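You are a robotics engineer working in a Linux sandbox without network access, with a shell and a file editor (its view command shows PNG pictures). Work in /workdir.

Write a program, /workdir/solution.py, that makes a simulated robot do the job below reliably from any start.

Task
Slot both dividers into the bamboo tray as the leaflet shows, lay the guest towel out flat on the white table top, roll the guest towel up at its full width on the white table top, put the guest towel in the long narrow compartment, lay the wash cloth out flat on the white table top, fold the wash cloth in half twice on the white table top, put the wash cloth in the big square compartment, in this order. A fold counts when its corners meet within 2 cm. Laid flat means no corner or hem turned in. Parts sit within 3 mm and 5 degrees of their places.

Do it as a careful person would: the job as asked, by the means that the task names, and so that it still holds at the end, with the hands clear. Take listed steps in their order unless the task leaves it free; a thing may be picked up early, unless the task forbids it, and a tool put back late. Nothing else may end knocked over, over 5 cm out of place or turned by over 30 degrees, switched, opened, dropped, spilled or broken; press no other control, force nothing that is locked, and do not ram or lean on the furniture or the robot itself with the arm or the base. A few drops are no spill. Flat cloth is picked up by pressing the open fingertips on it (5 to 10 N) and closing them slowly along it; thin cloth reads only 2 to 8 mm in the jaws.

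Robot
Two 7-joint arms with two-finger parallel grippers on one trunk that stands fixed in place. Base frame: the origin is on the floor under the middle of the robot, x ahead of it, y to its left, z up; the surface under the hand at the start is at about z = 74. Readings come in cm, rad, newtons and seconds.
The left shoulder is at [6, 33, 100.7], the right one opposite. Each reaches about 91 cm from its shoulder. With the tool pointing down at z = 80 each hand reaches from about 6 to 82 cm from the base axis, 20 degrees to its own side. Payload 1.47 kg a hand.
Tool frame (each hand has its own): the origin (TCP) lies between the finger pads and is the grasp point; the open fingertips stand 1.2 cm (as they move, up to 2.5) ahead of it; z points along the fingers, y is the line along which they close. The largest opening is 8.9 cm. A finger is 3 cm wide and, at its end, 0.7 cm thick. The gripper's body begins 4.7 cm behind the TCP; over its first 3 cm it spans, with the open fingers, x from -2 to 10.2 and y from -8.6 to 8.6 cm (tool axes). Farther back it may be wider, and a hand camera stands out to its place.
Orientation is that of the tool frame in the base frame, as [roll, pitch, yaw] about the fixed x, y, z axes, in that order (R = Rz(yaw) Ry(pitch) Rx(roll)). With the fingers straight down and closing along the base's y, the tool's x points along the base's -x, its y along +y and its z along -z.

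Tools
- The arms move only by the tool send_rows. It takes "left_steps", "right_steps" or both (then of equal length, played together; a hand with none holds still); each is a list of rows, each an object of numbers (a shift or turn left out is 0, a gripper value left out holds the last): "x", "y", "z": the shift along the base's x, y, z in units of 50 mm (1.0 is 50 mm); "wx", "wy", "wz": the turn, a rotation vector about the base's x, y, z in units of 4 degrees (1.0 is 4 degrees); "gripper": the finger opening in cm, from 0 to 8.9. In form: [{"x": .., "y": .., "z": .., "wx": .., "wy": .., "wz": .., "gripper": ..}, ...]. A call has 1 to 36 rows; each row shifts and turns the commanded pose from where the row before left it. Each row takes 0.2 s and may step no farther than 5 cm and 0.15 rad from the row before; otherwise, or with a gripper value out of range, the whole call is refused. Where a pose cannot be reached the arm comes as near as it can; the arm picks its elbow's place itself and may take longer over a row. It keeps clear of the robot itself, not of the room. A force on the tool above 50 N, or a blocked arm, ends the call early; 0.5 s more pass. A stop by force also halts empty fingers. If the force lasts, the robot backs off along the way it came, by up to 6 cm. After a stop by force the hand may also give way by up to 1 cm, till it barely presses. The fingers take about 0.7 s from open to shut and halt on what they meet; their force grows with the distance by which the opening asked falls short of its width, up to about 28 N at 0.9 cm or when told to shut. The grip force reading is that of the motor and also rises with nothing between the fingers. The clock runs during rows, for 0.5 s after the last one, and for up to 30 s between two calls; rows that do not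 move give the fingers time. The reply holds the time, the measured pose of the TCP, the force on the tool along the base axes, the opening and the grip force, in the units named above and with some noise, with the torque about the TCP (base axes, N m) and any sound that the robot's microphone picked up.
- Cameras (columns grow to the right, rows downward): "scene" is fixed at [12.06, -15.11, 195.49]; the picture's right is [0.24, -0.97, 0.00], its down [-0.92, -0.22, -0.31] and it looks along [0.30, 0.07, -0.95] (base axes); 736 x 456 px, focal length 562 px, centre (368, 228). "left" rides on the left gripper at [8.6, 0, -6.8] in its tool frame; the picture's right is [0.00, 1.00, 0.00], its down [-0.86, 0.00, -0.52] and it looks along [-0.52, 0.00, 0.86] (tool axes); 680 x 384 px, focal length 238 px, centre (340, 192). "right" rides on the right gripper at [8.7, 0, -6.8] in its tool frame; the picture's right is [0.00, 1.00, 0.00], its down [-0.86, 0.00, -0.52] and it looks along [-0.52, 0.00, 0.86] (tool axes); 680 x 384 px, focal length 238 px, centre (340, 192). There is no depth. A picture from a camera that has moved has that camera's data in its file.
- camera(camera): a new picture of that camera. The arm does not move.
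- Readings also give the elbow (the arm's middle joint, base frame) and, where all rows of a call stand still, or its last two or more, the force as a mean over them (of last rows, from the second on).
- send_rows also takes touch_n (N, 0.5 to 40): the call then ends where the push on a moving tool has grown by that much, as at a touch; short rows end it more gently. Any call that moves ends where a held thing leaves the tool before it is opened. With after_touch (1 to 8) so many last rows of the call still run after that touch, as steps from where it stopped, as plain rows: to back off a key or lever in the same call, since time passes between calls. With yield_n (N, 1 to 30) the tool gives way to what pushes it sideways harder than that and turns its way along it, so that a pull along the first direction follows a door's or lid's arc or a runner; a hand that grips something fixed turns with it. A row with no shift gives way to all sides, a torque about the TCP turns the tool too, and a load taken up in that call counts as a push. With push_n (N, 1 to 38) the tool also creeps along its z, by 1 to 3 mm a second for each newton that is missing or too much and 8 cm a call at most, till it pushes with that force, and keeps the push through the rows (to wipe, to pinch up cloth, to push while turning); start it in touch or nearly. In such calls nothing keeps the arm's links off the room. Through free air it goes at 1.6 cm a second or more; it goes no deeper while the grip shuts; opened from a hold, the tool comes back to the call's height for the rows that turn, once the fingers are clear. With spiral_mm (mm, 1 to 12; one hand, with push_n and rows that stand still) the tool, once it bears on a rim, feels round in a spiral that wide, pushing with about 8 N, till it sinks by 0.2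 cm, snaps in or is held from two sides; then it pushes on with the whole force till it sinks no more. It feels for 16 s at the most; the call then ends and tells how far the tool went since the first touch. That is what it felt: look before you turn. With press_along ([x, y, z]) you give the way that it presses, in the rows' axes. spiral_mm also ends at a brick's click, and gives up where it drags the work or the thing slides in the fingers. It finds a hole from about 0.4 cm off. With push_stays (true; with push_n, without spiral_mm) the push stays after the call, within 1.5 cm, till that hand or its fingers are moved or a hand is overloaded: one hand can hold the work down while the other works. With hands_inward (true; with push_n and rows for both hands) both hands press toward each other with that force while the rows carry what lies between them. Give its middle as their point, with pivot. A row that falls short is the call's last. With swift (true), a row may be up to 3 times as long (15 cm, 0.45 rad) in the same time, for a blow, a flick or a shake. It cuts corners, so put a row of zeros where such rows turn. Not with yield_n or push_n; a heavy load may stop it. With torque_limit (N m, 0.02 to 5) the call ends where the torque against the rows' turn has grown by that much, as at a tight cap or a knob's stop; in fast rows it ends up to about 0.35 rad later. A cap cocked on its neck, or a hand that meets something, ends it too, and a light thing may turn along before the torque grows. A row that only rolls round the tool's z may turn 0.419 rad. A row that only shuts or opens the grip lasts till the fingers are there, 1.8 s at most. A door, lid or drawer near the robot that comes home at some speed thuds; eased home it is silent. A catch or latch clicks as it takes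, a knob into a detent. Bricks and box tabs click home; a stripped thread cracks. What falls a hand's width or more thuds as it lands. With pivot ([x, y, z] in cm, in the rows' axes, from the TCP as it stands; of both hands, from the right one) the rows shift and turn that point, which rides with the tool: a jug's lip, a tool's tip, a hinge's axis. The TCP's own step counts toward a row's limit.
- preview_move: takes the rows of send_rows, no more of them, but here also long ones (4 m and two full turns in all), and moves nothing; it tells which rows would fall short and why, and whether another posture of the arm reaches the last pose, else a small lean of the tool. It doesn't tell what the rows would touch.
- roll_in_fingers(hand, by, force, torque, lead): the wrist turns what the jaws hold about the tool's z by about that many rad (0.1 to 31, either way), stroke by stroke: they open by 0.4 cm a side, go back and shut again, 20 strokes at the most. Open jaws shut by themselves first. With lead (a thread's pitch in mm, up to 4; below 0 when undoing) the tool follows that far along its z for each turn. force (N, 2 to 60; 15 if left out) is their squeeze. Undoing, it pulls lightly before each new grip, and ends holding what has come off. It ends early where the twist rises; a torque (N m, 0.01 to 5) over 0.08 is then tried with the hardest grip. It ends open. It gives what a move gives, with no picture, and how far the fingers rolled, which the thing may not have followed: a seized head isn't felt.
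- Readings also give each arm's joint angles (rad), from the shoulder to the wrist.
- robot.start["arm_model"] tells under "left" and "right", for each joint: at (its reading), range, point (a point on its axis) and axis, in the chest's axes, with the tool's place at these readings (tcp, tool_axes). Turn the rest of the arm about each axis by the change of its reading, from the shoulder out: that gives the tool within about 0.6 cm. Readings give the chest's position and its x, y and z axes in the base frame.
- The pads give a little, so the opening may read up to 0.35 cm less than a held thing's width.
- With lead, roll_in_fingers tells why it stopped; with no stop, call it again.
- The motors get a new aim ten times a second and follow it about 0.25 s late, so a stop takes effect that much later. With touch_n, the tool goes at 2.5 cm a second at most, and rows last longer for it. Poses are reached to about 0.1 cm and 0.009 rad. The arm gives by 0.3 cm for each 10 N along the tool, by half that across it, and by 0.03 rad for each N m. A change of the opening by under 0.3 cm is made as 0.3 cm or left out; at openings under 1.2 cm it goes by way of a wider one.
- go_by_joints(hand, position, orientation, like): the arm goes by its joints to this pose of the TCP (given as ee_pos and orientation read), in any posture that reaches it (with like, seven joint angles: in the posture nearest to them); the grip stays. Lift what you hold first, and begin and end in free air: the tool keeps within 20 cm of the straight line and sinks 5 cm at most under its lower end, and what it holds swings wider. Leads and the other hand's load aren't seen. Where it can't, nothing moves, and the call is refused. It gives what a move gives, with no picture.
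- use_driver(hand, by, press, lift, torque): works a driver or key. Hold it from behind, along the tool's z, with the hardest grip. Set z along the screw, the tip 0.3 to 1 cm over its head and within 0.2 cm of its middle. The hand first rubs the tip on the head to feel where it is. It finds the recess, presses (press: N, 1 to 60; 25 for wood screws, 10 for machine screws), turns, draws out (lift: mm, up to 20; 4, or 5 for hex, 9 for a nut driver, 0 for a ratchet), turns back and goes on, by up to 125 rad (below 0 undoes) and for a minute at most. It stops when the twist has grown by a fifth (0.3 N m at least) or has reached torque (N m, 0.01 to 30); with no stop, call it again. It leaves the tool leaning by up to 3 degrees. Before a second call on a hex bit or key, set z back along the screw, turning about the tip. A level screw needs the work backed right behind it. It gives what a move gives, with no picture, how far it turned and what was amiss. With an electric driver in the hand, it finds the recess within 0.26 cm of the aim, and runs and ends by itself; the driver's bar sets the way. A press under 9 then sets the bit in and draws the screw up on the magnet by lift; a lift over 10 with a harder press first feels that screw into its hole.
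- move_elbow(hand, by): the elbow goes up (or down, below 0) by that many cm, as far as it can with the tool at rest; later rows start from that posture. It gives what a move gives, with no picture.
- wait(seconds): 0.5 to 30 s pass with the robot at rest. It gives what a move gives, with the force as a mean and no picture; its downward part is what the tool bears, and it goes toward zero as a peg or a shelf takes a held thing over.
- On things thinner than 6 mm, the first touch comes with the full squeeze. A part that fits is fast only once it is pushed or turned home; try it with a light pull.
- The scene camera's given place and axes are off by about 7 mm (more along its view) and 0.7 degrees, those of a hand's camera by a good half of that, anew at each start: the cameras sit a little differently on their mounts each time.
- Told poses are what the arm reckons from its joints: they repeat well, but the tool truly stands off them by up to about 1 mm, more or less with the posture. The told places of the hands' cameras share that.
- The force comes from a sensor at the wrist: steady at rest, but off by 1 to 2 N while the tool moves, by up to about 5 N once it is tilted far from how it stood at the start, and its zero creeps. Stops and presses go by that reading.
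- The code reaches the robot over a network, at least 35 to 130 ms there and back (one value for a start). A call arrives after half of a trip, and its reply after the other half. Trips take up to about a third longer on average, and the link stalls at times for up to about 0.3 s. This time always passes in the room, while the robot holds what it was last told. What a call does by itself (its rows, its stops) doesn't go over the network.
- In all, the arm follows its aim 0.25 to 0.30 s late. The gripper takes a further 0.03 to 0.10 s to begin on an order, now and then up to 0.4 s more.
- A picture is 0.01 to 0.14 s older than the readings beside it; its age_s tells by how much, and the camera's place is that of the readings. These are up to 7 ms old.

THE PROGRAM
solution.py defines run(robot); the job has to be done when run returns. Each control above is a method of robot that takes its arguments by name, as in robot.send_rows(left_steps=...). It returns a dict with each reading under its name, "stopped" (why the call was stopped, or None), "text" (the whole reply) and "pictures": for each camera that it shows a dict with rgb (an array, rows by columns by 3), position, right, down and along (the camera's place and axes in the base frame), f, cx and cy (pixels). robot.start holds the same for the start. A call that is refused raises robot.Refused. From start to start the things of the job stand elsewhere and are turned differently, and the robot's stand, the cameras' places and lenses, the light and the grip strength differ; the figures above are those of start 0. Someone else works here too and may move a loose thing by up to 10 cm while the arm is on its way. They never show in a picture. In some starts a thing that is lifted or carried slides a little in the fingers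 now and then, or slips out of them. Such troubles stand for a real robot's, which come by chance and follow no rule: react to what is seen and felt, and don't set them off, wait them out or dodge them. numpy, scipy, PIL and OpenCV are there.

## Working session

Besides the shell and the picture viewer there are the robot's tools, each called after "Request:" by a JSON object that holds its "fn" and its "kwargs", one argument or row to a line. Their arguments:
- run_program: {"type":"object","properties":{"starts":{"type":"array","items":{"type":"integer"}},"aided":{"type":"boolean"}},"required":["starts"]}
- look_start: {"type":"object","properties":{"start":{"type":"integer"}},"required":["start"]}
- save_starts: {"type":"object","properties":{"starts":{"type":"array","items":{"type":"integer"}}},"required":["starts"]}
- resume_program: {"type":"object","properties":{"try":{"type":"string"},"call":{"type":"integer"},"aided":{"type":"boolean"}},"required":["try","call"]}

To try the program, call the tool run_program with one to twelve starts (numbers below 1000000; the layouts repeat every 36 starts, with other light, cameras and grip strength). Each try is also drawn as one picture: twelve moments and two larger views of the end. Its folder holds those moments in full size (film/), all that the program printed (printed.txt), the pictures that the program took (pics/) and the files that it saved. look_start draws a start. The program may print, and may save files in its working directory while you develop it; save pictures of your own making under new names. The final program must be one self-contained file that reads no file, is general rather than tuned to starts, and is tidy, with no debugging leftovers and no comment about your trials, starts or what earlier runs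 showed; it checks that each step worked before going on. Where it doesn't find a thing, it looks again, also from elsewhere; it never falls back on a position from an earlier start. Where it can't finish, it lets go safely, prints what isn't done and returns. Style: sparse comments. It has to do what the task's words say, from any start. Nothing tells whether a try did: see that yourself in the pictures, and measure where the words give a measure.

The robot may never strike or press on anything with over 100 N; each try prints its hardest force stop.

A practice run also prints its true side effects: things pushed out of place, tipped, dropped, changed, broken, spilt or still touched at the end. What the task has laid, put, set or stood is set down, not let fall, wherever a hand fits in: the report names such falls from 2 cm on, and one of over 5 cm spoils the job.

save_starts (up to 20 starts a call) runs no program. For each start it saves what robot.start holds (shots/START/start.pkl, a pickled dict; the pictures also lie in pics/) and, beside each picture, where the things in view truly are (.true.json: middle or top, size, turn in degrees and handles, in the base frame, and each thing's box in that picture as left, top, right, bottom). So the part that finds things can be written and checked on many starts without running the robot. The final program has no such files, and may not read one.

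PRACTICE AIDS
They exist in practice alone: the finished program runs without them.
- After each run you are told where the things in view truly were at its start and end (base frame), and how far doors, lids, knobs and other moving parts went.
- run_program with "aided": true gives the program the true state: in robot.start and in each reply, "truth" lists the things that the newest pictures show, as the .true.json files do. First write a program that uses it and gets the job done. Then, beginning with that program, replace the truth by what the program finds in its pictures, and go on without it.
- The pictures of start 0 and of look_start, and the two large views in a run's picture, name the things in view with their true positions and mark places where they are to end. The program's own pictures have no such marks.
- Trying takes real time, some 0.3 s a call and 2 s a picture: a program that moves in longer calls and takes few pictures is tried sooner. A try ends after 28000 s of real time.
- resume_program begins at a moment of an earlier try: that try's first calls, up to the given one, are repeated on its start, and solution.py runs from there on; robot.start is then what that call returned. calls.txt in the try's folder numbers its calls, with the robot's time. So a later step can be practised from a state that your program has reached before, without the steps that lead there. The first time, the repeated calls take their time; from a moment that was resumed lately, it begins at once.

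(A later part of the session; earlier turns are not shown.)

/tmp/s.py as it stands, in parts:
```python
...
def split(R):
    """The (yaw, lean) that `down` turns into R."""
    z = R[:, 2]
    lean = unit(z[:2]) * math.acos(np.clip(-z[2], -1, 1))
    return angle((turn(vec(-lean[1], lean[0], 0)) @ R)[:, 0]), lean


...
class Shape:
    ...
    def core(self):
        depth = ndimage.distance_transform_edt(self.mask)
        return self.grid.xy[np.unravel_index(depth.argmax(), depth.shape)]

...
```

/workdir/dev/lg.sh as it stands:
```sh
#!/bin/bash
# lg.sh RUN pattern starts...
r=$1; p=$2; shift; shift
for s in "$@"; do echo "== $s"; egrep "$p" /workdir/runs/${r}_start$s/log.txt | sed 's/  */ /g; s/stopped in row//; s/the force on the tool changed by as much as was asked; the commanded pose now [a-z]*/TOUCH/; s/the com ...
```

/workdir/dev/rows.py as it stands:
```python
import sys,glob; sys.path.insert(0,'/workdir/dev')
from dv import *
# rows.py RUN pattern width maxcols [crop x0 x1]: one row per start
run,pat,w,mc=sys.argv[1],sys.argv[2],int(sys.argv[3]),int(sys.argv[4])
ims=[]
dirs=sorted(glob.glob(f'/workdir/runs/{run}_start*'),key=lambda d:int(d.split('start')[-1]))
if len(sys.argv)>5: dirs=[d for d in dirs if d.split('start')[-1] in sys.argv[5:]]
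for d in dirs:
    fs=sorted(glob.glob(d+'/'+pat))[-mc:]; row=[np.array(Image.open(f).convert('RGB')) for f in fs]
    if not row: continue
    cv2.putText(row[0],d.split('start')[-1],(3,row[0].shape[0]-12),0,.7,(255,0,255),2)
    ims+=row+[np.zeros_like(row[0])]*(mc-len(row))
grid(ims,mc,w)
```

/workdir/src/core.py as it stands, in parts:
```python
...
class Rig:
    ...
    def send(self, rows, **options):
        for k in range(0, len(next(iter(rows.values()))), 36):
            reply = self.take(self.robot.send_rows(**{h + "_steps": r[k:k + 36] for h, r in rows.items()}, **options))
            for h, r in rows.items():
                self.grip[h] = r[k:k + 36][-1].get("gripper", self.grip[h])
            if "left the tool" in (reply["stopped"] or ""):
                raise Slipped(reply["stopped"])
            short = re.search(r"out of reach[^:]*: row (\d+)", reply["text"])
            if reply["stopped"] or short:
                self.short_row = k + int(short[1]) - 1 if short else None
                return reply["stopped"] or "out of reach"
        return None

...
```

Request:
{"fn": "run_program", "kwargs": {
  "starts": [1,5,9,11,15,26,28,33],
  "aided": true
}}

```text
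start 1: the program ran to its end; ended at 923 s after 381 calls; force stops 0; side effects: none; picture: runs/053_start1/film.png
truly, at the start (base frame, cm): bamboo tray middle [58.3, -48.7, 76.2], turned -2.0 degrees; long divider middle [71.5, -9.7, 76.9], turned -68.0 degrees; short divider middle [67.3, -11.4, 76.9], turned -68.0 degrees; guest towel middle [52.1, 16.9, 76.2], its own corners [[41.8, 11.4, 74.4], [54.3, 6.8, 77.1], [65.0, 8.3, 74.9], [43.2, 19.4, 78.3]], 28% lying open; white table top top [74.0, -15.0, 74.0], turned -90.0 degrees; long narrow compartment top [48.3, -48.4, 74.6], turned -2.0 degrees; wash cloth middle [84.6, 14.7, 75.9], its own corners [[87.4, 1.5, 74.3], [87.5, 15.5, 74.2], [90.4, 24.0, 74.3], [73.0, 12.7, 74.8]], 33% lying open; big square compartment top [63.2, -55.4, 74.6], turned -2.0 degrees; divider rack middle [69.9, -11.1, 74.9], turned -68.0 degrees
truly, at the end (base frame, cm): bamboo tray middle [58.4, -48.9, 76.2], turned -2.0 degrees; long divider middle [53.9, -48.8, 77.1], turned 88.0 degrees; short divider middle [63.7, -45.2, 77.1], turned 178.0 degrees; guest towel middle [63.2, 12.9, 74.4], its own corners [[76.6, 28.2, 74.8], [76.7, 2.2, 74.8], [44.7, -2.2, 74.3], [43.2, 24.5, 74.6]], 89% lying open; white table top top [74.0, -15.0, 74.0], turned -90.0 degrees; long narrow compartment top [48.4, -48.6, 74.6], turned -2.0 degrees; wash cloth middle [79.5, 42.3, 75.4], its own corners [[64.3, 39.4, 74.7], [80.4, 35.5, 74.3], [86.7, 33.7, 74.3], [81.8, 55.1, 74.6]], 43% lying open; big square compartment top [63.3, -55.5, 74.6], turned -2.0 degrees
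Stopped: the guest towel does not lie flat. Not done: laying out, rolling and stowing the guest towel; laying out, folding and stowing the wash cloth

start 5: the program ran to its end; ended at 404 s after 331 calls; force stops 0; side effects: none; picture: runs/053_start5/film.png
truly, at the start (base frame, cm): bamboo tray middle [44.3, -43.4, 76.2], turned 87.0 degrees; long divider middle [60.7, -8.3, 76.9], turned -98.0 degrees; short divider middle [56.2, -7.7, 76.9], turned -98.0 degrees; guest towel middle [36.6, 28.4, 76.2], its own corners [[25.5, 24.4, 74.4], [39.5, 18.8, 77.1], [49.3, 18.1, 74.4], [27.7, 30.9, 78.6]], 29% lying open; white table top top [59.0, -10.0, 74.0], turned -90.0 degrees; long narrow compartment top [43.9, -53.4, 74.6], turned 87.0 degrees; wash cloth middle [65.3, 15.6, 76.1], its own corners [[75.6, 7.0, 74.3], [67.3, 18.0, 74.2], [64.4, 26.2, 74.3], [56.7, 7.7, 74.7]], 33% lying open; big square compartment top [51.0, -38.6, 74.6], turned 87.0 degrees; divider rack middle [58.6, -8.8, 74.9], turned -98.0 degrees
truly, at the end (base frame, cm): bamboo tray middle [44.9, -42.9, 76.2], turned 88.0 degrees; long divider middle [44.7, -47.5, 77.1], turned 178.0 degrees; short divider middle [41.1, -40.3, 79.9], turned -93.0 degrees; guest towel middle [36.6, 28.4, 76.2], its own corners [[25.5, 24.4, 74.4], [39.5, 18.8, 77.1], [49.3, 18.1, 74.4], [27.7, 30.9, 78.6]], 29% lying open; white table top top [59.0, -10.0, 74.0], turned -90.0 degrees; long narrow compartment top [44.4, -52.9, 74.6], turned 88.0 degrees; wash cloth middle [65.3, 15.6, 76.1], its own corners [[75.6, 7.0, 74.3], [67.3, 18.0, 74.2], [64.4, 26.2, 74.3], [56.7, 7.7, 74.7]], 33% lying open; big square compartment top [51.6, -38.1, 74.6], turned 88.0 degrees
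Stopped: the short divider does not go into its slots. Not done: slotting the short divider; clearing a place for the towel; laying out, rolling and stowing the guest towel; laying out, folding and stowing the wash cloth

start 9: the program ran to its end; ended at 859 s after 371 calls; force stops 0; side effects: none; picture: runs/053_start9/film.png
truly, at the start (base frame, cm): bamboo tray middle [58.7, -56.5, 76.2], turned -92.0 degrees; long divider middle [73.7, -20.2, 76.9], turned -103.0 degrees; short divider middle [69.2, -19.2, 76.9], turned -103.0 degrees; guest towel middle [51.4, 25.8, 76.2], its own corners [[40.2, 21.6, 74.5], [55.9, 18.2, 76.0], [64.3, 16.1, 74.5], [43.3, 29.0, 78.9]], 28% lying open; white table top top [74.0, -10.0, 74.0], turned -90.0 degrees; long narrow compartment top [59.0, -46.5, 74.6], turned -92.0 degrees; wash cloth middle [78.6, 20.5, 76.1], its own corners [[87.7, 11.1, 74.3], [80.4, 22.7, 74.3], [78.5, 30.2, 74.9], [71.7, 14.7, 74.8]], 28% lying open; big square compartment top [52.0, -61.4, 74.6], turned -92.0 degrees; divider rack middle [71.5, -20.4, 74.9], turned -103.0 degrees
truly, at the end (base frame, cm): bamboo tray middle [59.0, -56.5, 76.2], turned -92.0 degrees; long divider middle [59.2, -51.8, 77.1], turned -2.0 degrees; short divider middle [62.6, -61.6, 77.1], turned 88.0 degrees; guest towel middle [66.1, 12.3, 74.5], its own corners [[51.4, -5.3, 74.3], [78.9, -7.5, 75.0], [69.0, 16.0, 74.8], [54.3, 31.9, 74.3]], 86% lying open; white table top top [74.0, -10.0, 74.0], turned -90.0 degrees; long narrow compartment top [59.3, -46.4, 74.6], turned -92.0 degrees; wash cloth middle [79.5, 41.9, 75.7], its own corners [[91.8, 46.3, 74.3], [79.1, 44.6, 74.3], [71.0, 47.5, 74.3], [82.3, 29.5, 74.8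]], 35% lying open; big square compartment top [52.3, -61.3, 74.6], turned -92.0 degrees
Stopped: the guest towel does not lie flat. Not done: laying out, rolling and stowing the guest towel; laying out, folding and stowing the wash cloth

start 11: the program ran to its end; ended at 1130 s after 492 calls; force stops 0; side effects: none; picture: runs/053_start11/film.png
truly, at the start (base frame, cm): bamboo tray middle [61.2, -52.5, 76.2], turned 94.0 degrees; long divider middle [70.1, -10.4, 76.9], turned -79.0 degrees; short divider middle [65.6, -11.3, 76.9], turned -79.0 degrees; guest towel middle [51.5, 28.1, 76.1], its own corners [[41.0, 23.6, 74.5], [53.7, 18.3, 77.5], [64.3, 19.2, 74.8], [43.7, 32.6, 76.6]], 28% lying open; white table top top [74.0, -5.0, 74.0], turned -90.0 degrees; long narrow compartment top [61.9, -62.6, 74.6], turned 94.0 degrees; wash cloth middle [82.6, 22.9, 76.0], its own corners [[89.6, 11.5, 74.3], [85.2, 24.9, 74.2], [84.2, 33.2, 74.7], [72.6, 18.7, 74.8]], 30% lying open; big square compartment top [67.4, -47.1, 74.6], turned 94.0 degrees; divider rack middle [68.2, -11.6, 74.9], turned -79.0 degrees
truly, at the end (base frame, cm): bamboo tray middle [61.9, -52.6, 76.2], turned 94.0 degrees; long divider middle [62.2, -57.2, 77.1], turned -176.0 degrees; short divider middle [57.7, -47.8, 77.1], turned 94.0 degrees; guest towel middle [47.9, 11.0, 75.7], its own corners [[48.9, 26.0, 76.4], [47.4, -1.1, 76.5], [40.0, -2.3, 74.3], [43.4, 25.2, 74.3]], 28% lying open; white table top top [74.0, -5.0, 74.0], turned -90.0 degrees; long narrow compartment top [62.6, -62.6, 74.6], turned 94.0 degrees; wash cloth middle [79.1, 49.0, 75.8], its own corners [[91.7, 51.8, 75.5], [79.3, 52.1, 74.3], [68.5, 52.6, 74.3], [82.6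, 38.9, 74.8]], 31% lying open; big square compartment top [68.0, -47.0, 74.6], turned 94.0 degrees; divider rack middle [67.9, -11.7, 74.9], turned -79.0 degrees
Stopped: stopped in row 4 (left hand): the arm was blocked (arm near the robot's body); the commanded pose is now the measured one. Not done: laying out, rolling and stowing the guest towel; laying out, folding and stowing the wash cloth
The left hand could not be taken clear.

start 15: the program ran to its end; ended at 849 s after 384 calls; force stops 0; side effects: none; picture: runs/053_start15/film.png
truly, at the start (base frame, cm): bamboo tray middle [49.8, -34.6, 76.2], turned -9.0 degrees; long divider middle [75.4, -0.2, 76.9], turned -80.0 degrees; short divider middle [70.9, -0.9, 76.9], turned -80.0 degrees; guest towel middle [42.2, 45.5, 76.2], its own corners [[31.0, 41.8, 74.4], [45.3, 35.6, 76.8], [54.6, 35.1, 74.6], [33.8, 48.6, 78.9]], 29% lying open; white table top top [64.0, 5.0, 74.0], turned -90.0 degrees; long narrow compartment top [39.9, -33.1, 74.6], turned -9.0 degrees; wash cloth middle [74.1, 36.8, 76.0], its own corners [[76.8, 23.7, 74.3], [76.7, 37.3, 74.3], [79.1, 45.8, 74.5], [62.2, 35.3, 74.8]], 32% lying open; big square compartment top [53.8, -41.8, 74.6], turned -9.0 degrees; divider rack middle [73.4, -1.3, 74.9], turned -80.0 degrees
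truly, at the end (base frame, cm): bamboo tray middle [49.8, -34.7, 76.2], turned -9.0 degrees; long divider middle [45.3, -34.0, 77.1], turned 82.0 degrees; short divider middle [55.5, -31.7, 77.1], turned 171.0 degrees; guest towel middle [50.7, 27.7, 74.3], its own corners [[35.8, 9.3, 74.3], [62.6, 7.8, 75.0], [66.0, 46.0, 74.9], [38.5, 48.3, 74.3]], 99% lying open; white table top top [64.0, 5.0, 74.0], turned -90.0 degrees; long narrow compartment top [39.9, -33.2, 74.6], turned -9.0 degrees; wash cloth middle [79.2, 60.5, 75.5], its own corners [[83.5, 48.2, 74.7], [83.0, 60.4, 74.3], [79.5, 68.4, 74.3], [70.6, 52.0, 74.8]], 37% lying open; big square compartment top [53.9, -41.9, 74.6], turned -9.0 degrees
Stopped: the guest towel does not lie flat. Not done: laying out, rolling and stowing the guest towel; laying out, folding and stowing the wash cloth

start 26: the program ran to its end; ended at 177 s after 119 calls; force stops 0; side effects: divider short on the floor; picture: runs/053_start26/film.png
truly, at the start (base frame, cm): bamboo tray middle [58.8, -41.8, 76.2], turned -6.0 degrees; long divider middle [85.6, 0.7, 76.5], turned -80.0 degrees; short divider middle [68.0, 0.3, 76.9], turned -114.0 degrees; guest towel middle [47.7, 35.3, 76.2], its own corners [[36.5, 32.6, 74.5], [47.0, 25.0, 77.1], [58.9, 24.5, 74.7], [39.0, 38.6, 78.8]], 28% lying open; white table top top [69.0, 0.0, 74.0], turned -90.0 degrees; long narrow compartment top [48.8, -40.8, 74.6], turned -6.0 degrees; wash cloth middle [75.1, 29.0, 76.1], its own corners [[82.5, 17.8, 74.3], [77.5, 31.2, 74.2], [75.8, 39.5, 74.7], [67.6, 24.5, 74.8]], 30% lying open; big square compartment top [63.2, -48.8, 74.6], turned -6.0 degrees; divider rack middle [70.0, -1.4, 74.9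], turned -114.0 degrees
truly, at the end (base frame, cm): bamboo tray middle [58.8, -42.0, 76.2], turned -5.0 degrees; long divider middle [54.2, -41.5, 77.1], turned 85.0 degrees; short divider middle [-3.6, -25.2, 0.3], turned -4.0 degrees; guest towel middle [47.7, 35.3, 76.2], its own corners [[36.5, 32.6, 74.5], [47.0, 25.0, 77.1], [58.9, 24.5, 74.7], [39.0, 38.6, 78.8]], 28% lying open; white table top top [69.0, 0.0, 74.0], turned -90.0 degrees; long narrow compartment top [48.8, -41.0, 74.6], turned -5.0 degrees; wash cloth middle [75.1, 29.0, 76.1], its own corners [[82.5, 17.8, 74.3], [77.5, 31.2, 74.2], [75.8, 39.5, 74.7], [67.6, 24.5, 74.8]], 30% lying open; big square compartment top [63.2, -49.0, 74.6], turned -5.0 degrees
Stopped: the short divider was not found. Not done: slotting the short divider; clearing a place for the towel; laying out, rolling and stowing the guest towel; laying out, folding and stowing the wash cloth

start 28: the program ran to its end; ended at 1860 s after 643 calls; force stops 0; side effects: none; picture: runs/053_start28/film.png
truly, at the start (base frame, cm): bamboo tray middle [59.2, -64.4, 76.2], turned -89.0 degrees; long divider middle [68.7, -29.4, 76.9], turned -93.0 degrees; short divider middle [64.1, -29.1, 76.9], turned -93.0 degrees; guest towel middle [47.0, 15.9, 76.1], its own corners [[36.2, 11.0, 74.5], [50.2, 5.6, 77.1], [59.4, 7.1, 74.7], [40.1, 19.5, 76.4]], 28% lying open; white table top top [69.0, -20.0, 74.0], turned -90.0 degrees; long narrow compartment top [59.0, -54.4, 74.6], turned -89.0 degrees; wash cloth middle [76.2, 13.7, 75.9], its own corners [[86.8, 5.0, 74.3], [77.9, 16.0, 74.2], [74.1, 24.6, 74.3], [68.1, 5.5, 74.8]], 33% lying open; big square compartment top [52.8, -69.6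, 74.6], turned -89.0 degrees
truly, at the end (base frame, cm): bamboo tray middle [59.3, -64.4, 76.2], turned -89.0 degrees; long divider middle [59.3, -59.8, 77.1], turned 1.0 degrees; short divider middle [63.2, -69.4, 77.1], turned 91.0 degrees; guest towel middle [56.2, -1.0, 74.4], its own corners [[47.4, 11.8, 74.3], [49.0, -15.4, 74.3], [76.0, -12.9, 74.7], [73.5, 14.2, 74.5]], 83% lying open; white table top top [69.0, -20.0, 74.0], turned -90.0 degrees; long narrow compartment top [59.1, -54.4, 74.6], turned -89.0 degrees; wash cloth middle [79.8, 38.0, 75.6], its own corners [[93.4, 40.9, 74.3], [78.8, 40.9, 74.3], [69.5, 42.7, 74.3], [83.1, 26.0, 74.9]], 36% lying open; big square compartment top [52.9, -69.6, 74.6], turned -89.0 degrees
Stopped: the guest towel does not lie flat. Not done: laying out, rolling and stowing the guest towel; laying out, folding and stowing the wash cloth

start 33: the program ran to its end; ended at 864 s after 378 calls; force stops 0; side effects: none; picture: runs/053_start33/film.png
truly, at the start (base frame, cm): bamboo tray middle [42.6, -19.8, 76.2], turned -177.0 degrees; long divider middle [67.1, -11.0, 76.9], turned -90.0 degrees; short divider middle [62.5, -11.0, 76.9], turned -90.0 degrees; guest towel middle [37.0, 33.7, 76.1], its own corners [[25.9, 30.4, 74.5], [39.1, 23.0, 77.0], [48.7, 23.4, 74.9], [28.3, 36.0, 78.6]], 29% lying open; white table top top [59.0, -5.0, 74.0], turned -90.0 degrees; long narrow compartment top [52.7, -19.2, 74.6], turned -177.0 degrees; wash cloth middle [63.7, 20.4, 76.0], its own corners [[69.4, 9.0, 74.3], [66.1, 21.7, 74.3], [66.6, 31.5, 74.3], [52.8, 15.7, 74.8]], 32% lying open; big square compartment top [37.2, -13.6, 74.6], turned -177.0 degrees; divider rack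 middle [65.0, -11.8, 74.9], turned -90.0 degrees
truly, at the end (base frame, cm): bamboo tray middle [42.8, -19.8, 76.2], turned -177.0 degrees; long divider middle [47.4, -19.4, 77.1], turned -87.0 degrees; short divider middle [37.9, -23.8, 77.1], turned -177.0 degrees; guest towel middle [57.6, 21.0, 74.3], its own corners [[46.4, 41.7, 74.3], [72.6, 39.2, 75.2], [69.5, 0.8, 74.3], [42.6, 2.2, 74.3]], 99% lying open; white table top top [59.0, -5.0, 74.0], turned -90.0 degrees; long narrow compartment top [52.8, -19.2, 74.6], turned -177.0 degrees; wash cloth middle [74.0, 54.9, 75.6], its own corners [[86.2, 51.3, 74.8], [73.9, 58.7, 74.4], [61.4, 53.9, 74.3], [78.9, 44.3, 74.8]], 36% lying open; big square compartment top [37.4, -13.6, 74.6], turned -177.0 degrees
Stopped: the guest towel does not lie flat. Not done: laying out, rolling and stowing the guest towel; laying out, folding and stowing the wash cloth
```

```bash
cd /workdir; W=150 dev/lg.sh 053 'look|STOP|SLIP|LOST|find_lane|park|set_down|lay|flatten|shape_up' 15 33 1
```

```text
== 15
[68 103s] STOP {} out of reach (([34.22, -32.11, 94.61]), ([-0.1, -0.2, 0.4]))
[69 104s] STOP {} out of reach (([34.22, -32.11, 94.6]), ([-0.1, -0.3, 0.2]))
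[91 134s] SLIPPED  11 (right hand): the held thing lef (([52.55, -12.06, 89.09]), 0.0)
[147 218s] find_lane (29.00, 74.75, 37, 10.60)
[154 224s] look 1 w a0.32 0.32 o[67. 43.] -40d 19.7x17.0 gap6.9 79.6
[163 245s] look 2 w a0.36 0.37 o[72.6 52.3] 44d 17.1x20.3 gap5.3 79.4
[163 245s] park 
[170 253s] look 3 g a0.29 0.29 o[34.4 50.] -36d 23.7x16.9 gap7.1 79.7
[179 286s] set_down 
[183 290s] look 4 g a0.31 0.32 o[34.2 51.] -40d 22.8x18.8 gap6.0 79.0
[192 324s] set_down 
[196 328s] look 5 g a0.33 0.34 o[33.5 52.2] -41d 22.9x20.2 gap6.3 79.0
[205 359s] set_down 
[209 364s] look 6 g a0.37 0.38 o[33. 52.9] -41d 24.2x21.5 gap7.0 78.5
[218 393s] set_down 
[222 398s] look 7 g a0.43 0.44 o[33.2 49.8] -15d 22.5x25.8 gap6.7 78.6
[235 425s] look 8 g a0.49 0.49 o[37.6 33.9] -35d 25.5x25.1 gap4.9 79.0
[244 453s] set_down 
[250 464s] look 9 g a0.54 0.55 o[38.9 34.] -33d 25.6x26.4 gap3.6 79.1
[259 491s] set_down 
[263 500s] look 10 g a0.58 0.58 o[39.4 34.4] -29d 25.8x28.5 gap5.8 79.0
[272 532s] lay ('(27.64, False)', [0.36, 0.24])
[277 543s] look 11 g a0.73 0.73 o[47.1 28.] -5d 28.7x28.9 gap1.8 75.8
[286 574s] lay ('(25.43, False)', [0.6, 0.64])
[291 583s] look 12 g a0.87 0.86 o[49.9 28.4] 1d 27.6x38.2 gap8.9 77.1
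[300 614s] set_down 
[304 619s] look 13 g a0.85 0.85 o[49.2 28.8] 0d 27.1x38.0 gap8.8 77.0
[313 648s] lay ('(36.30, False)', [0.43, 0.52])
[318 658s] look 14 g a1.00 0.99 o[39.1 29.6] 1d 28.0x39.6 gap0.7 74.8
[325 676s] STOP {} out of reach (([42.15, 11.63, 92.8]), ([0. , 0.2, -0.3]))
[328 687s] set_down 
[332 695s] look 15 g a1.00 1.0 o[39.1 27.5] 2d 27.8x39.2 gap0.8 75.3
[339 719s] STOP {} out of reach (([42.61, 9.95, 89.69]), ([0. , 0. , -0.3]))
[342 730s] set_down 
[348 739s] look 16 g a0.99 0.99 o[39. 25.4] 2d 27.8x38.9 gap1.0 75.2
[357 770s] lay ('(36.29, False)', [0.41, 0.24])
[362 781s] look 17 g a1.00 1.0 o[36.9 32.7] -4d 27.9x39.6 gap0.8 75.2
[371 810s] set_down 
[375 816s] look 18 g a1.00 0.99 o[36.8 30.9] -5d 27.9x39.0 gap1.1 75.3
[384 849s] set_down 
== 33
[86 128s] SLIPPED  1 (right hand): the held thing left (([62.83, -11.02, 83.21]), 0.0)
[141 214s] find_lane (24.00, 65.25, 37, 5.00)
[148 220s] look 1 w a0.32 0.32 o[53.7 18.4] 8d 16.4x21.1 gap7.5 79.8
[157 242s] look 2 w a0.36 0.36 o[68.5 61.] -45d 18.3x18.0 gap5.0 79.7
[157 242s] park 
[164 249s] look 3 g a0.28 0.29 o[28.7 37.3] -24d 23.0x16.9 gap5.5 79.7
[173 283s] set_down 
[177 287s] look 4 g a0.31 0.31 o[29. 40.] -42d 24.3x17.6 gap5.9 78.7
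[186 321s] set_down 
[190 326s] look 5 g a0.33 0.33 o[30. 26.7] 38d 19.1x24.4 gap5.8 78.5
[199 358s] lay ('(26.36, False)', [0.49, 0.29])
[206 371s] look 6 g a0.79 0.8 o[42.9 30.7] -18d 34.4x27.5 gap6.5 76.1
[215 392s] look 7 g a0.63 0.63 o[38.2 28.5] -18d 33.5x26.1 gap11.3 76.7
[224 423s] lay ('(48.66, False)', [0.23, 0.29])
[229 433s] look 8 g a0.44 0.45 o[40.8 30.2] -2d 19.5x40.4 gap12.5 77.7
[238 462s] set_down 
[242 468s] look 9 g a0.48 0.5 o[44.4 23.4] 29d 25.2x33.4 gap14.8 77.5
[251 500s] set_down 
[255 505s] look 10 g a0.53 0.54 o[44.6 21.1] 32d 25.0x37.3 gap15.4 77.2
[264 534s] lay ('(36.93, False)', [0.43, 0.29])
[269 543s] look 11 g a1.00 0.99 o[38.8 28.1] -4d 27.9x39.5 gap2.5 75.6
[278 579s] set_down 
[284 589s] look 12 g a1.00 0.99 o[41. 28.3] -4d 27.6x39.6 gap1.8 75.1
[293 617s] set_down 
[297 624s] look 13 g a1.01 1.0 o[39.4 27.9] -3d 27.6x39.8 gap0.9 75.1
[306 654s] set_down 
[312 666s] look 14 g a1.00 1.0 o[38.7 24.9] -2d 27.7x39.5 gap1.1 75.1
[321 699s] set_down 
[325 706s] look 15 g a1.00 1.0 o[38.3 22.3] -1d 27.8x39.4 gap1.0 75.1
[334 742s] set_down 
[340 752s] look 16 g a1.00 1.0 o[39.9 22.7] -3d 27.6x39.9 gap1.0 75.0
[349 784s] set_down 
[355 794s] look 17 g a0.99 0.99 o[42.5 23.8] -6d 27.2x40.0 gap1.0 74.9
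[362 814s] STOP {} out of reach (([43.56, 5.2 , 94.45]), ([0.3, 0.4, 0.4]))
[365 825s] set_down 
[369 832s] look 18 g a1.00 1.0 o[42. 21.8] -4d 27.6x39.6 gap1.0 75.0
[378 864s] set_down 
== 1
[121 181s] find_lane (39.25, 55.00, 42.75, 1.30)
[128 187s] look 1 w a0.33 0.33 o[74.7 14.5] -5d 16.6x21.1 gap7.8 79.5
[137 210s] look 2 w a0.41 0.42 o[72.8 44.9] -13d 17.2x23.9 gap4.7 78.7
[146 233s] look 3 w a0.41 0.43 o[70.9 33.6] 40d 23.7x17.4 gap6.9 79.0
[146 233s] park 
[153 244s] look 4 g a0.29 0.28 o[43.5 20.5] -29d 23.5x17.2 gap7.2 80.1
[162 277s] set_down 
[166 285s] look 5 g a0.31 0.31 o[43.3 22.5] -37d 24.2x18.3 gap7.1 78.8
[175 318s] set_down 
[181 327s] look 6 g a0.33 0.33 o[43.2 23.7] -40d 25.1x18.9 gap7.4 78.5
[190 362s] set_down 
[196 373s] look 7 g a0.37 0.37 o[42.3 18.9] -3d 22.6x23.7 gap8.5 78.7
[205 405s] set_down 
[209 412s] look 8 g a0.43 0.43 o[40.8 24.8] -41d 24.5x24.9 gap7.3 78.5
[218 446s] set_down 
[224 456s] look 9 g a0.49 0.49 o[39.7 26.6] -44d 25.1x26.5 gap7.3 78.9
[233 490s] set_down 
[239 499s] look 10 g a0.50 0.5 o[38.6 10.7] 40d 26.2x25.3 gap7.4 78.8
[248 534s] set_down 
[254 544s] look 11 g a0.51 0.52 o[37.9 12.8] 37d 26.4x26.1 gap7.9 78.7
[263 577s] set_down 
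[269 588s] look 12 g a0.50 0.51 o[38.8 12.6] 39d 26.5x26.0 gap7.3 78.2
[278 623s] set_down 
[284 632s] look 13 g a0.51 0.52 o[37.8 15.] 33d 26.1x26.3 gap7.5 78.0
[293 667s] set_down 
[299 678s] look 14 g a0.52 0.53 o[37.3 17.] 30d 26.7x26.7 gap7.8 77.8
[308 711s] set_down 
[314 722s] look 15 g a0.52 0.53 o[37.3 18.5] 27d 26.0x26.7 gap7.3 77.6
[323 757s] lay ('(27.86, False)', [0.33, 0.24])
[328 767s] look 16 g a0.85 0.84 o[43.7 27.3] -15d 36.7x27.6 gap5.2 77.2
[337 796s] set_down 
[343 808s] look 17 g a0.86 0.86 o[41.6 25.8] -13d 36.5x27.7 gap5.6 77.2
[352 841s] set_down 
[358 853s] look 18 g a0.87 0.86 o[39.3 25.2] -11d 36.8x27.7 gap5.9 77.2
[367 884s] lay ('(23.91, False)', [0.45, 0.6])
[372 894s] look 19 g a0.90 0.89 o[46.6 11.6] 5d 35.7x27.9 gap1.8 77.4
[381 923s] set_down 
```

```bash
cd /workdir; python3 dev/rows.py 053 'v*g.png' 200 10 1 9 15 33 28 11
```

```text
(no output)
```

View /workdir/dev/a.png

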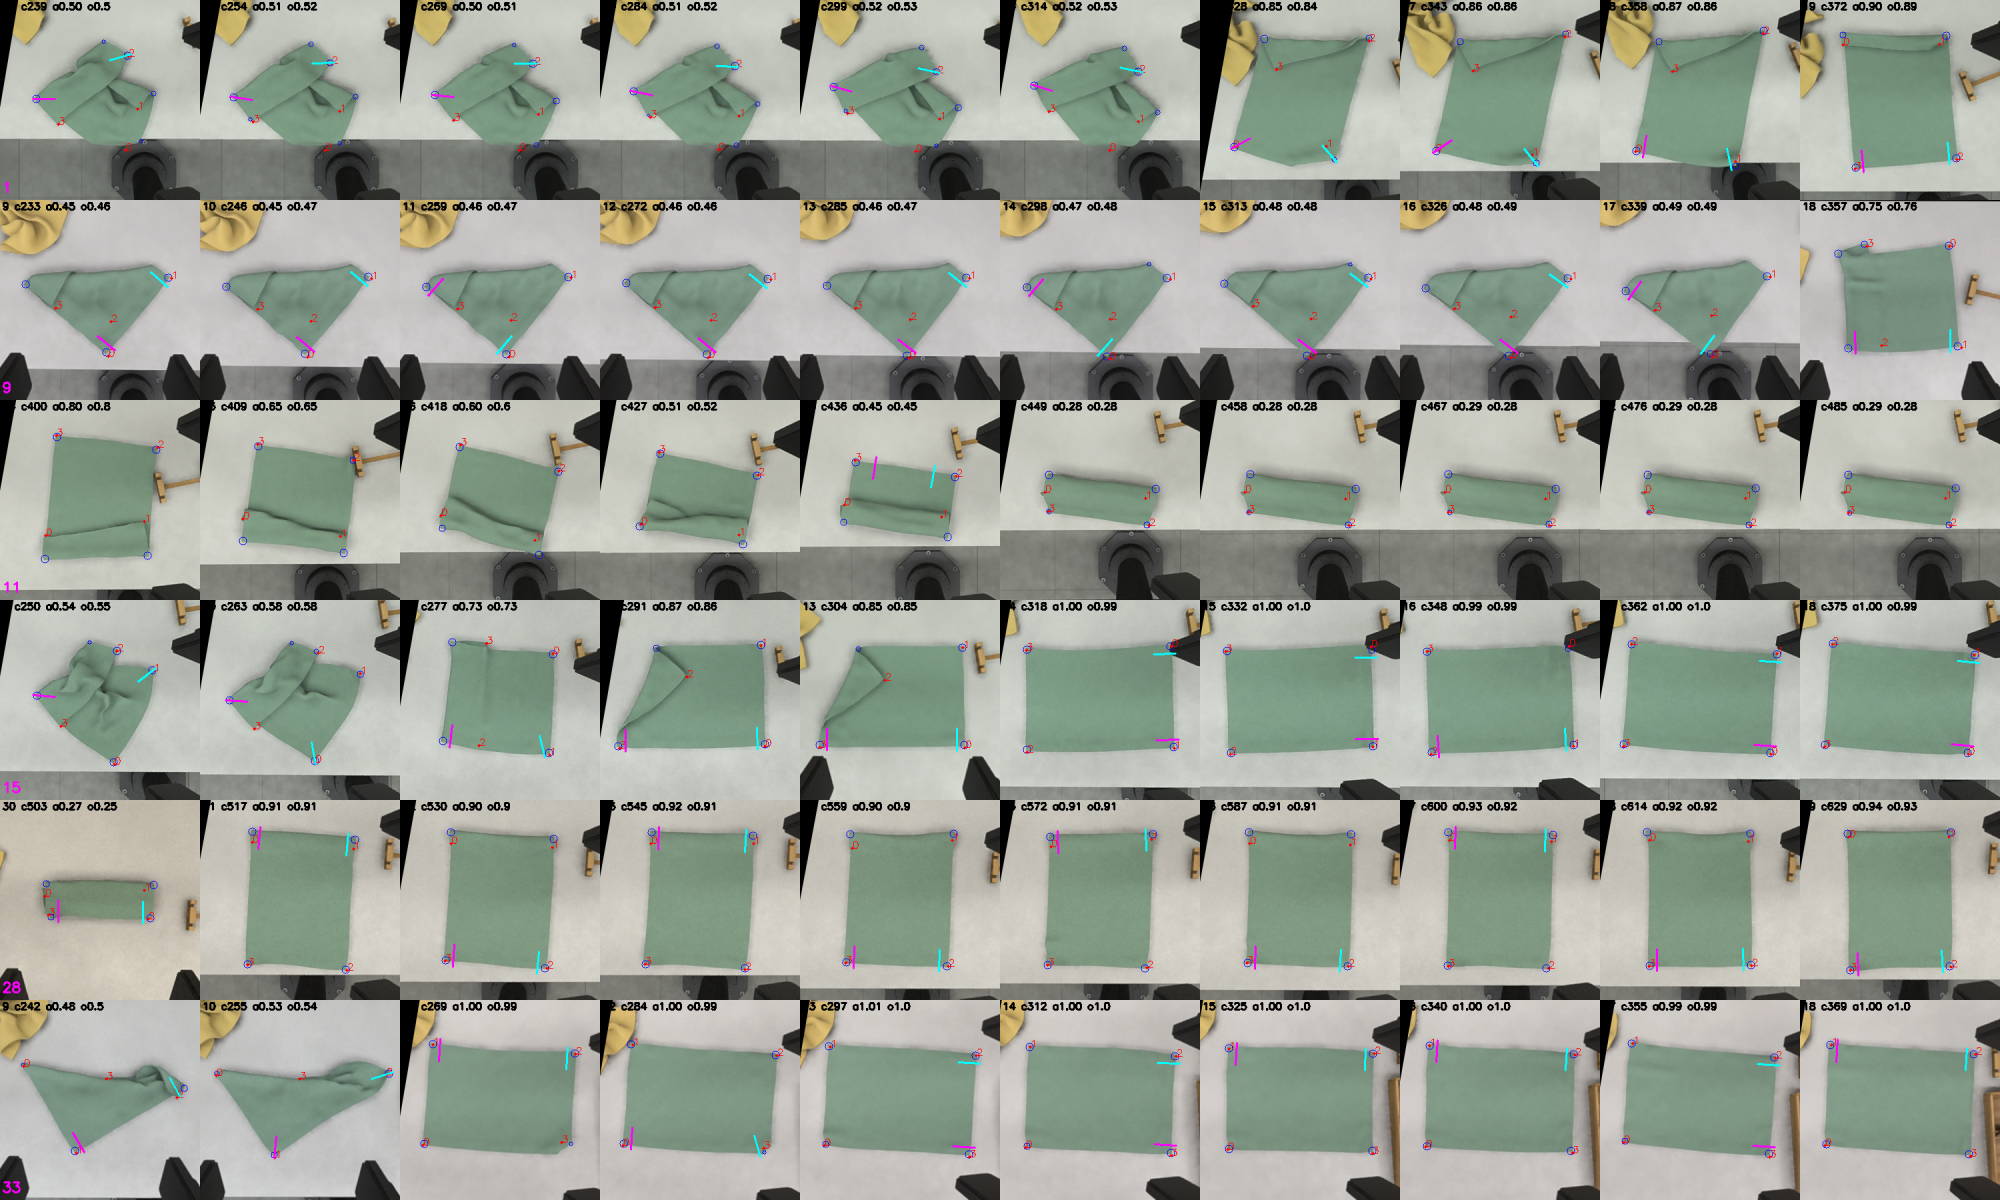

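```bash
cd /workdir; W=150 dev/lg.sh 053 'pinch|taut|set_down|LOST' 15 | head -50; W=170 dev/lg.sh 053 '.' 11 | tail -62; grep -n "def take" -A 10 dev/cloth_v1.py
```

```text
== 15
[157 234s] pinch [('l', 1.25, 0.01)]
[174 272s] pinch [('-', 0.69, 0.0), ('1@0.1', 0.64, 0.4)]
[179 286s] set_down 
[187 310s] pinch [('-', 0.8, 0.01), ('1@0.9', 0.32, 0.37)]
[192 324s] set_down 
[200 344s] pinch [('-', 0.71, 0.0), ('1@1.1', 0.56, 0.42)]
[205 359s] set_down 
[213 379s] pinch [('-', 0.76, 0.01), ('1@1.0', 0.41, 0.51)]
[218 393s] set_down 
[225 407s] pinch [('l', 1.04, 0.0)]
[239 438s] pinch [('-', 0.71, 0.01), ('1@0.4', 0.64, 0.01)]
[244 453s] set_down 
[254 477s] pinch [('-', 0.71, 0.01), ('1@0.3', 0.6, 0.01)]
[259 491s] set_down 
[267 517s] pinch [('-', 0.69, 0.01), ('0@0.4', 0.32, 0.01)]
[270 524s] pull_taut -> 27.64 ('(50.27)', [0.36, 0.24])
[281 559s] pinch [('-', 0.88, 0.01), ('1@0.5', 0.69, 0.01)]
[284 564s] pull_taut -> 25.43 ('(50.27)', [0.6, 0.64])
[295 600s] pinch [('3@0.6', 0.48, 0.01), ('0@0.5', 0.71, 0.01)]
[300 614s] set_down 
[308 634s] pinch [('3@0.7', 0.52, 0.01), ('0@0.7', 0.64, 0.01)]
[311 640s] pull_taut -> 36.30 ('(50.27)', [0.43, 0.52])
[322 672s] pinch [('1@0.4', 0.64, 0.01), ('0@0.4', 0.69, 0.18)]
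[328 687s] set_down 
[336 714s] pinch [('1@0.2', 0.6, 0.01), ('0@0.9', 0.6, 0.09)]
[342 730s] set_down 
[352 756s] pinch [('2@0.4', 0.76, 0.02), ('1@0.3', 0.69, 0.0)]
[355 762s] pull_taut -> 36.29 ('(50.27)', [0.41, 0.24])
[366 795s] pinch [('0@0.4', 0.48, 0.01), ('1@0.1', 0.88, 0.03)]
[371 810s] set_down 
[379 835s] pinch [('0@0.5', 0.64, 0.01), ('1@0.1', 0.69, 0.01)]
[384 849s] set_down 
[261 359s] look 4 g a0.30 0.3 o[43. 30.3] -16d 23.7x18.1 gap6.2 79.1
[265 374s] pinch [('-', 0.48, 0.01), ('1@1.5', 1.07, 0.0)]
[268 385s] pull_taut -> 45.92 ('(50.27)', [0.37, 0.18])
[270 392s] lay ('(45.92, False)', [0.37, 0.18])
[277 404s] look 5 g a0.47 0.48 o[51.9 32.4] -30d 25.7x32.6 gap16.2 76.7
[281 419s] pinch [('0@0.3', 0.78, 0.01), ('1@0.5', 0.48, 0.19)]
[286 433s] set_down 
[290 438s] look 6 g a0.52 0.51 o[51.7 31.4] -33d 26.7x32.7 gap16.6 76.8
[294 457s] pinch [('0@0.7', 0.7, 0.01), ('1@0.7', 0.41, 0.01)]
[299 472s] set_down 
[303 478s] look 7 g a0.50 0.51 o[50.6 30.9] -32d 26.2x31.5 gap16.1 76.9
[307 493s] pinch [('0@0.3', 0.7, 0.0), ('1@0.3', 0.67, 0.01)]
[312 507s] set_down 
[318 516s] look 8 g a0.52 0.52 o[49.6 29.6] -32d 26.2x31.9 gap15.8 76.9
[322 531s] pinch [('0@0.0', 0.67, 0.01), ('1@0.5', 0.63, 0.01)]
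[327 545s] set_down 
[331 552s] look 9 g a0.52 0.53 o[48.7 28.] -32d 26.5x31.8 gap15.8 77.0
[335 567s] pinch [('0@0.2', 0.63, 0.01), ('1@0.3', 0.48, 0.01)]
[340 580s] set_down 
[346 592s] look 10 g a0.52 0.52 o[47.7 26.6] -31d 26.5x31.7 gap15.6 77.0
[350 606s] pinch [('-', 0.44, 0.01), ('0@0.2', 0.59, 0.01)]
[355 622s] set_down 
[359 629s] look 11 g a0.54 0.54 o[46. 27.4] -31d 26.4x32.0 gap14.4 77.0
[363 648s] pinch [('0@0.2', 0.41, 0.01), ('1@0.3', 0.7, 0.01)]
[368 664s] set_down 
[374 674s] look 12 g a0.56 0.56 o[45.5 26.5] -32d 26.7x32.0 gap14.7 77.1
[378 694s] pinch [('0@0.3', 0.41, 0.01), ('1@0.4', 0.7, 0.01)]
[381 700s] pull_taut -> 23.90 ('(50.27)', [0.3, 0.59])
[383 710s] lay ('(23.90, True)', [0.33, 0.52])
[388 722s] look 13 g a0.99 0.99 o[42.4 12.7] -3d 39.2x27.8 gap0.7 75.0
[388 722s] flatten -> Shape 
[392 743s] pinch [('l', 0.52, 0.0), ('r', 0.67, 0.01)]
[400 760s] look 14 g a0.80 0.8 o[46.7 12.2] -4d 32.7x27.6 gap2.4 75.9
[405 782s] flip [0.59, 0.44]
[409 791s] look 15 g a0.65 0.65 o[43.6 12.2] -7d 26.0x28.1 gap1.3 77.1
[414 818s] flip [0.55, 0.85]
[418 826s] look 16 g a0.60 0.6 o[41.5 13.2] -15d 23.8x28.0 gap1.1 77.5
[423 849s] flip [0.81, 0.96]
[427 857s] look 17 g a0.51 0.52 o[43.1 12.] -12d 20.3x27.9 gap0.9 78.6
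[432 878s] flip [1.26, 0.44]
[436 887s] look 18 g a0.45 0.45 o[43.1 11.9] -9d 17.3x28.6 gap1.1 77.6
[440 907s] pinch [('l', 0.44, 0.0), ('r', 0.59, 0.0)]
[443 917s] wrap_tail [0.44, 0.59]
[449 928s] look 19 g a0.28 0.28 o[41.9 12.] -8d 10.3x29.8 gap1.8 78.1
[451 955s] LOST guest towel ('left', 'right') [0.0, 0.0]
[452 958s] STOP {} out of reach (([40.9 , 20.3 , 82.47]), ([-0.5, -0.2, -0.3])) (([38.22, 4.49, 83.61]), ([-0.2, 0.8, -1.7]))
[458 970s] look 20 g a0.28 0.28 o[41.8 12.] -8d 10.5x29.8 gap1.7 78.1
[460 998s] LOST guest towel ('left', 'right') [0.0, 0.0]
[461 1000s] STOP {} out of reach (([41.02, 20.29, 81.93]), ([-0.7, -0.3, -0.1])) (([38.04, 4.41, 83.58]), ([0.1, 0.6, -2.1]))
[467 1012s] look 21 g a0.29 0.28 o[41.6 12.] -7d 10.5x29.9 gap1.8 78.0
[469 1040s] LOST guest towel ('left', 'right') [0.0, 0.0]
[470 1042s] STOP {} out of reach (([40.88, 20.14, 81.83]), ([-0.5, -0.3, -0.4])) (([37.9 , 4.37, 83.49]), ([0.2, 0.4, -1.7]))
[476 1054s] look 22 g a0.29 0.28 o[41.6 12.] -7d 10.6x29.9 gap1.8 78.0
[478 1076s] LOST guest towel ('left', 'right') [0.0, 0.0]
[479 1078s] STOP {} out of reach (([40.85, 20.19, 81.41]), ([-0.6, -0.4, -0.4])) (([37.91, 4.37, 83.63]), ([0.8, 0.5, -1.6]))
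[485 1092s] look 23 g a0.29 0.28 o[41.5 12.] -7d 10.6x29.9 gap1.8 78.0
[487 1117s] LOST guest towel ('left', 'right') [0.0, 0.0]
[488 1120s] STOP {}  5 (left hand): the arm was blocked (arm near the robot's body); the commanded pose is now the m (([42.44, 20.16, 78.64]), ([-0.6, 0.5, -0.7])) (([40.
[489 1122s] STOP {}  4 (left hand): the arm was blocked (arm near the robot's body); the commanded pose is now the m (([42.44, 20.22, 78.75]), ([-0.7, 0.2, -0.4]))
[490 1124s] STOP {}  4 (left hand): the arm was blocked (arm near the robot's body); the commanded pose is now the m (([42.46, 20.29, 78.92]), ([0., 0., 0.]))
[492 1130s] finish 
[492 1130s] END
210:    def take(self, pinches, yaws):
211-        b = self.b
212-        b.travel({h: self.pinch_pose(h, pinches[h], yaws[h], 5) for h in HANDS}, 92)
213-        self.close_on({h: self.pinch_pose(h, pinches[h], yaws[h]) for h in HANDS})
214-        line = angle(self.tip("left") - self.tip("right"))
215-        self.line = math.pi / 2 + wrap(line - math.pi / 2)
216-        self.yaws = {h: yaws[h] - self.line for h in HANDS}
217-        b.go({h: self.reaching(h, self.tip(h) + UP * 4, yaws[h]) for h in HANDS}, 10)
218-        return self.holding(*HANDS)
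219-
220-    def span(self):
```

```bash
cd /workdir; grep -n "def close_on" -A 14 dev/cloth_v1.py; cat > dev/t_pinch.py <<'EOF'
import sys,re,glob
for d in sorted(sum([glob.glob(f'/workdir/runs/{p}_start*') for p in sys.argv[1:]],[])):
    try: L=open(d+'/log.txt').read().splitlines()
    except: continue
    C={int(l.split()[0]):float(l.split()[1]) for l in open(d+'/calls.txt') if l[0].isdigit()}
    out=[]
    for i,l in enumerate(L[:-1]):
        if '] pinch' in l and '@' in l:
            n=int(l[1:].split()[0]); nxt=next((x for x in L[i+1:] if 'STOP' not in x),'')
            if n in C: out.append(f"{C[n]-C[n-1]:.1f}{'x' if 'set_down' in nxt else ''}")
    print(d.split('/')[-1],' '.join(out))
EOF
python3 dev/t_pinch.py 035 053 034 033 032 031 030
```

```text
134:    def close_on(self, poses):
135-        """Down till the fingertips touch, and shut them along the cloth."""
136-        b = self.b
137-        for hand, P in poses.items():
138-            b.move({hand: moved(P, dz=-0.5)}, touch_n=3)
139-        b.send({h: [{"gripper": float(g)} for g in (P[6], *np.linspace(P[6], 0, 7), 0)] for h, P in poses.items()},
140-               push_n=6)
141-
142-    def holding(self, *hands):
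143-        return all(self.b.width(h) > 0.12 for h in hands)
144-
145-    def release(self, hands, opening=5.0):
146-        b = self.b
147-        paths = {}
148-        for hand in hands:
032_start0 8.4 4.6 4.0 3.9 8.4 4.3 7.3
032_start1 8.6 8.5 8.6 8.6 8.4 8.6 4.5 4.1
032_start17 4.6 4.2 8.9 8.4 4.6 5.6 8.6 8.9
032_start26 8.2
032_start4 4.4 3.7 3.8 4.2 4.2 3.6 3.6
032_start9 8.4 8.9 4.6 4.0 4.4 4.5 4.6 4.2
033_start0 0.1
034_start0 
035_start454 8.2 3.6
035_start490 4.3 4.0 8.4 8.3
035_start526 8.7 4.2 8.4 8.4
035_start562 4.1 8.7 8.6 3.8 8.5 8.8 8.6 8.3 8.6 3.9 8.3 8.3 3.5 4.0 8.4 4.0
035_start598 4.2 8.8 9.8 4.0 3.8 3.8 3.9 4.0 8.1
035_start634 8.6 8.2 8.4
035_start670 8.2 4.2 4.3 3.6
035_start706 8.4 4.5 8.4 4.4
053_start1 8.4x 8.4x 8.4x 8.4x 8.6x 9.1x 8.6x 8.5x 8.6x 9.0x 9.0x 9.0 4.0x 8.8x 3.5 4.1x
053_start11 4.8x 4.8 4.1x 8.1x 3.3x 3.7x 4.0x 4.5x 8.2x 8.4
053_start15 8.1x 8.2x 3.7x 3.9x 3.5x 3.6x 8.6 3.7 3.9x 4.0 3.6x 8.2x 4.0 4.0x 8.1x
053_start26 
053_start28 8.9x 8.7x 8.7 8.3 4.2 8.3 8.7x 4.1x 4.3x 4.3x 4.5x 4.3 3.9 4.0x 8.5x 8.3 9.3x 4.7x 4.3x 4.5 8.9x 8.7
053_start33 8.2x 8.2x 4.2 4.2 4.0x 4.8x 4.1 8.2x 3.8x 4.7x 8.4x 8.6x 4.0x 3.8x 4.1x
053_start5 
053_start9 8.6x 4.0x 4.2x 9.1 8.4x 8.6x 8.2x 4.2x 8.5x 4.4x 4.3x 4.2x 4.6x 4.7x 4.2 4.0
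```

```bash
cd /workdir; python3 - <<'EOF'
p='/workdir/src/core.py'; s=open(p).read()
s=s.replace('''                self.grip[h] = r[k:k + 36][-1].get("gripper", self.grip[h])
''','''                for row in r[k:k + 36]:
                    self.grip[h] = row.get("gripper", self.grip[h])
''')
open(p,'w').write(s)
EOF
W=260 dev/lg.sh 053 '.' 26 5 | cut -c1-260; W=200 dev/lg.sh 053 '.' 11 | head -32
```

```text
== 26
[20 35s] survey 
[29 46s] locate -> Box([86. 0.81 76.45],-79.9) 
[39 61s] pick_standing -> True 
[64 95s] slot -> True 
[70 106s] seated -> True 
[70 106s] run 
[79 116s] locate -> Box([67.91 0.34 76.65],66.3) 
[89 132s] pick_standing -> True 
[96 144s] SOUND heard thud
[97 145s] SOUND heard thud, thud
[98 145s] refind_tray 
[103 154s] finish 
[119 177s] finish 
[119 177s] END
== 5
[20 35s] survey 
[29 45s] locate -> Box([61.2 -8.64 76.63],-98.4) 
[39 60s] pick_standing -> True 
[59 87s] slot -> True 
[65 98s] seated -> True 
[65 98s] run 
[76 112s] locate -> Box([56.4 -7.69 76.7],81.0) 
[86 128s] pick_standing -> True 
[109 157s] slot -> True 
[113 167s] STOP {} out of reach (([33.43, -37.59, 94.58]), ([-0.2, -0.3, 0.3]))
[114 168s] STOP {} out of reach (([33.43, -37.6 , 94.58]), ([0. , -0.5, 0.1]))
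[116 169s] seated -> False 
[123 178s] STOP {} out of reach (([35.04, -36.81, 94.19]), ([0.3, -0.8, 0.5]))
[124 179s] STOP {} out of reach (([35.11, -36.88, 94.13]), ([0. , -1. , 0.3]))
[126 180s] locate -> Box([41.43 -36.74 75.21],87.0) 
[136 195s] pick_standing -> True 
[150 213s] slot -> False 
[165 231s] slot -> False 
[199 267s] slot -> False 
[242 309s] slot -> False 
[278 346s] slot -> False 
[327 393s] slot -> False 
[331 404s] finish 
[331 404s] END
== 11
[20 35s] survey 
[29 45s] locate -> Box([70.26 -10.55 76.63],-78.5) 
[39 60s] pick_standing -> True 
[58 84s] slot -> False 
[80 108s] slot -> False 
[100 133s] slot -> False 
[129 162s] slot -> False 
[164 199s] slot -> True 
[170 211s] seated -> True 
[170 211s] run 
[179 223s] locate -> Box([65.2 -11.38 76.72],101.7) 
[189 238s] pick_standing -> True 
[215 273s] slot -> True 
[221 284s] seated -> True 
[221 284s] run 
[225 291s] find_lane (38.75, 65.00, 42.25, -1.10)
[232 298s] look 1 w a0.32 0.3 o[73.4 18.9] 14d 16.8x21.2 gap8.8 79.5
[235 306s] pinch [('l', 1.15, 0.18)]
[241 318s] look 2 w a0.32 0.31 o[71.2 44.2] 16d 21.4x16.1 gap6.2 79.7
[241 318s] park 
[248 325s] look 3 g a0.29 0.28 o[43.1 30.8] -25d 23.6x16.3 gap5.8 79.3
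[252 340s] pinch [('-', 0.44, 0.01), ('2@0.6', 0.3, 0.3)]
[257 354s] set_down 
[261 359s] look 4 g a0.30 0.3 o[43. 30.3] -16d 23.7x18.1 gap6.2 79.1
[265 374s] pinch [('-', 0.48, 0.01), ('1@1.5', 1.07, 0.0)]
[268 385s] pull_taut -> 45.92 ('(50.27)', [0.37, 0.18])
[270 392s] lay ('(45.92, False)', [0.37, 0.18])
[277 404s] look 5 g a0.47 0.48 o[51.9 32.4] -30d 25.7x32.6 gap16.2 76.7
[281 419s] pinch [('0@0.3', 0.78, 0.01), ('1@0.5', 0.48, 0.19)]
[286 433s] set_down 
[290 438s] look 6 g a0.52 0.51 o[51.7 31.4] -33d 26.7x32.7 gap16.6 76.8
```

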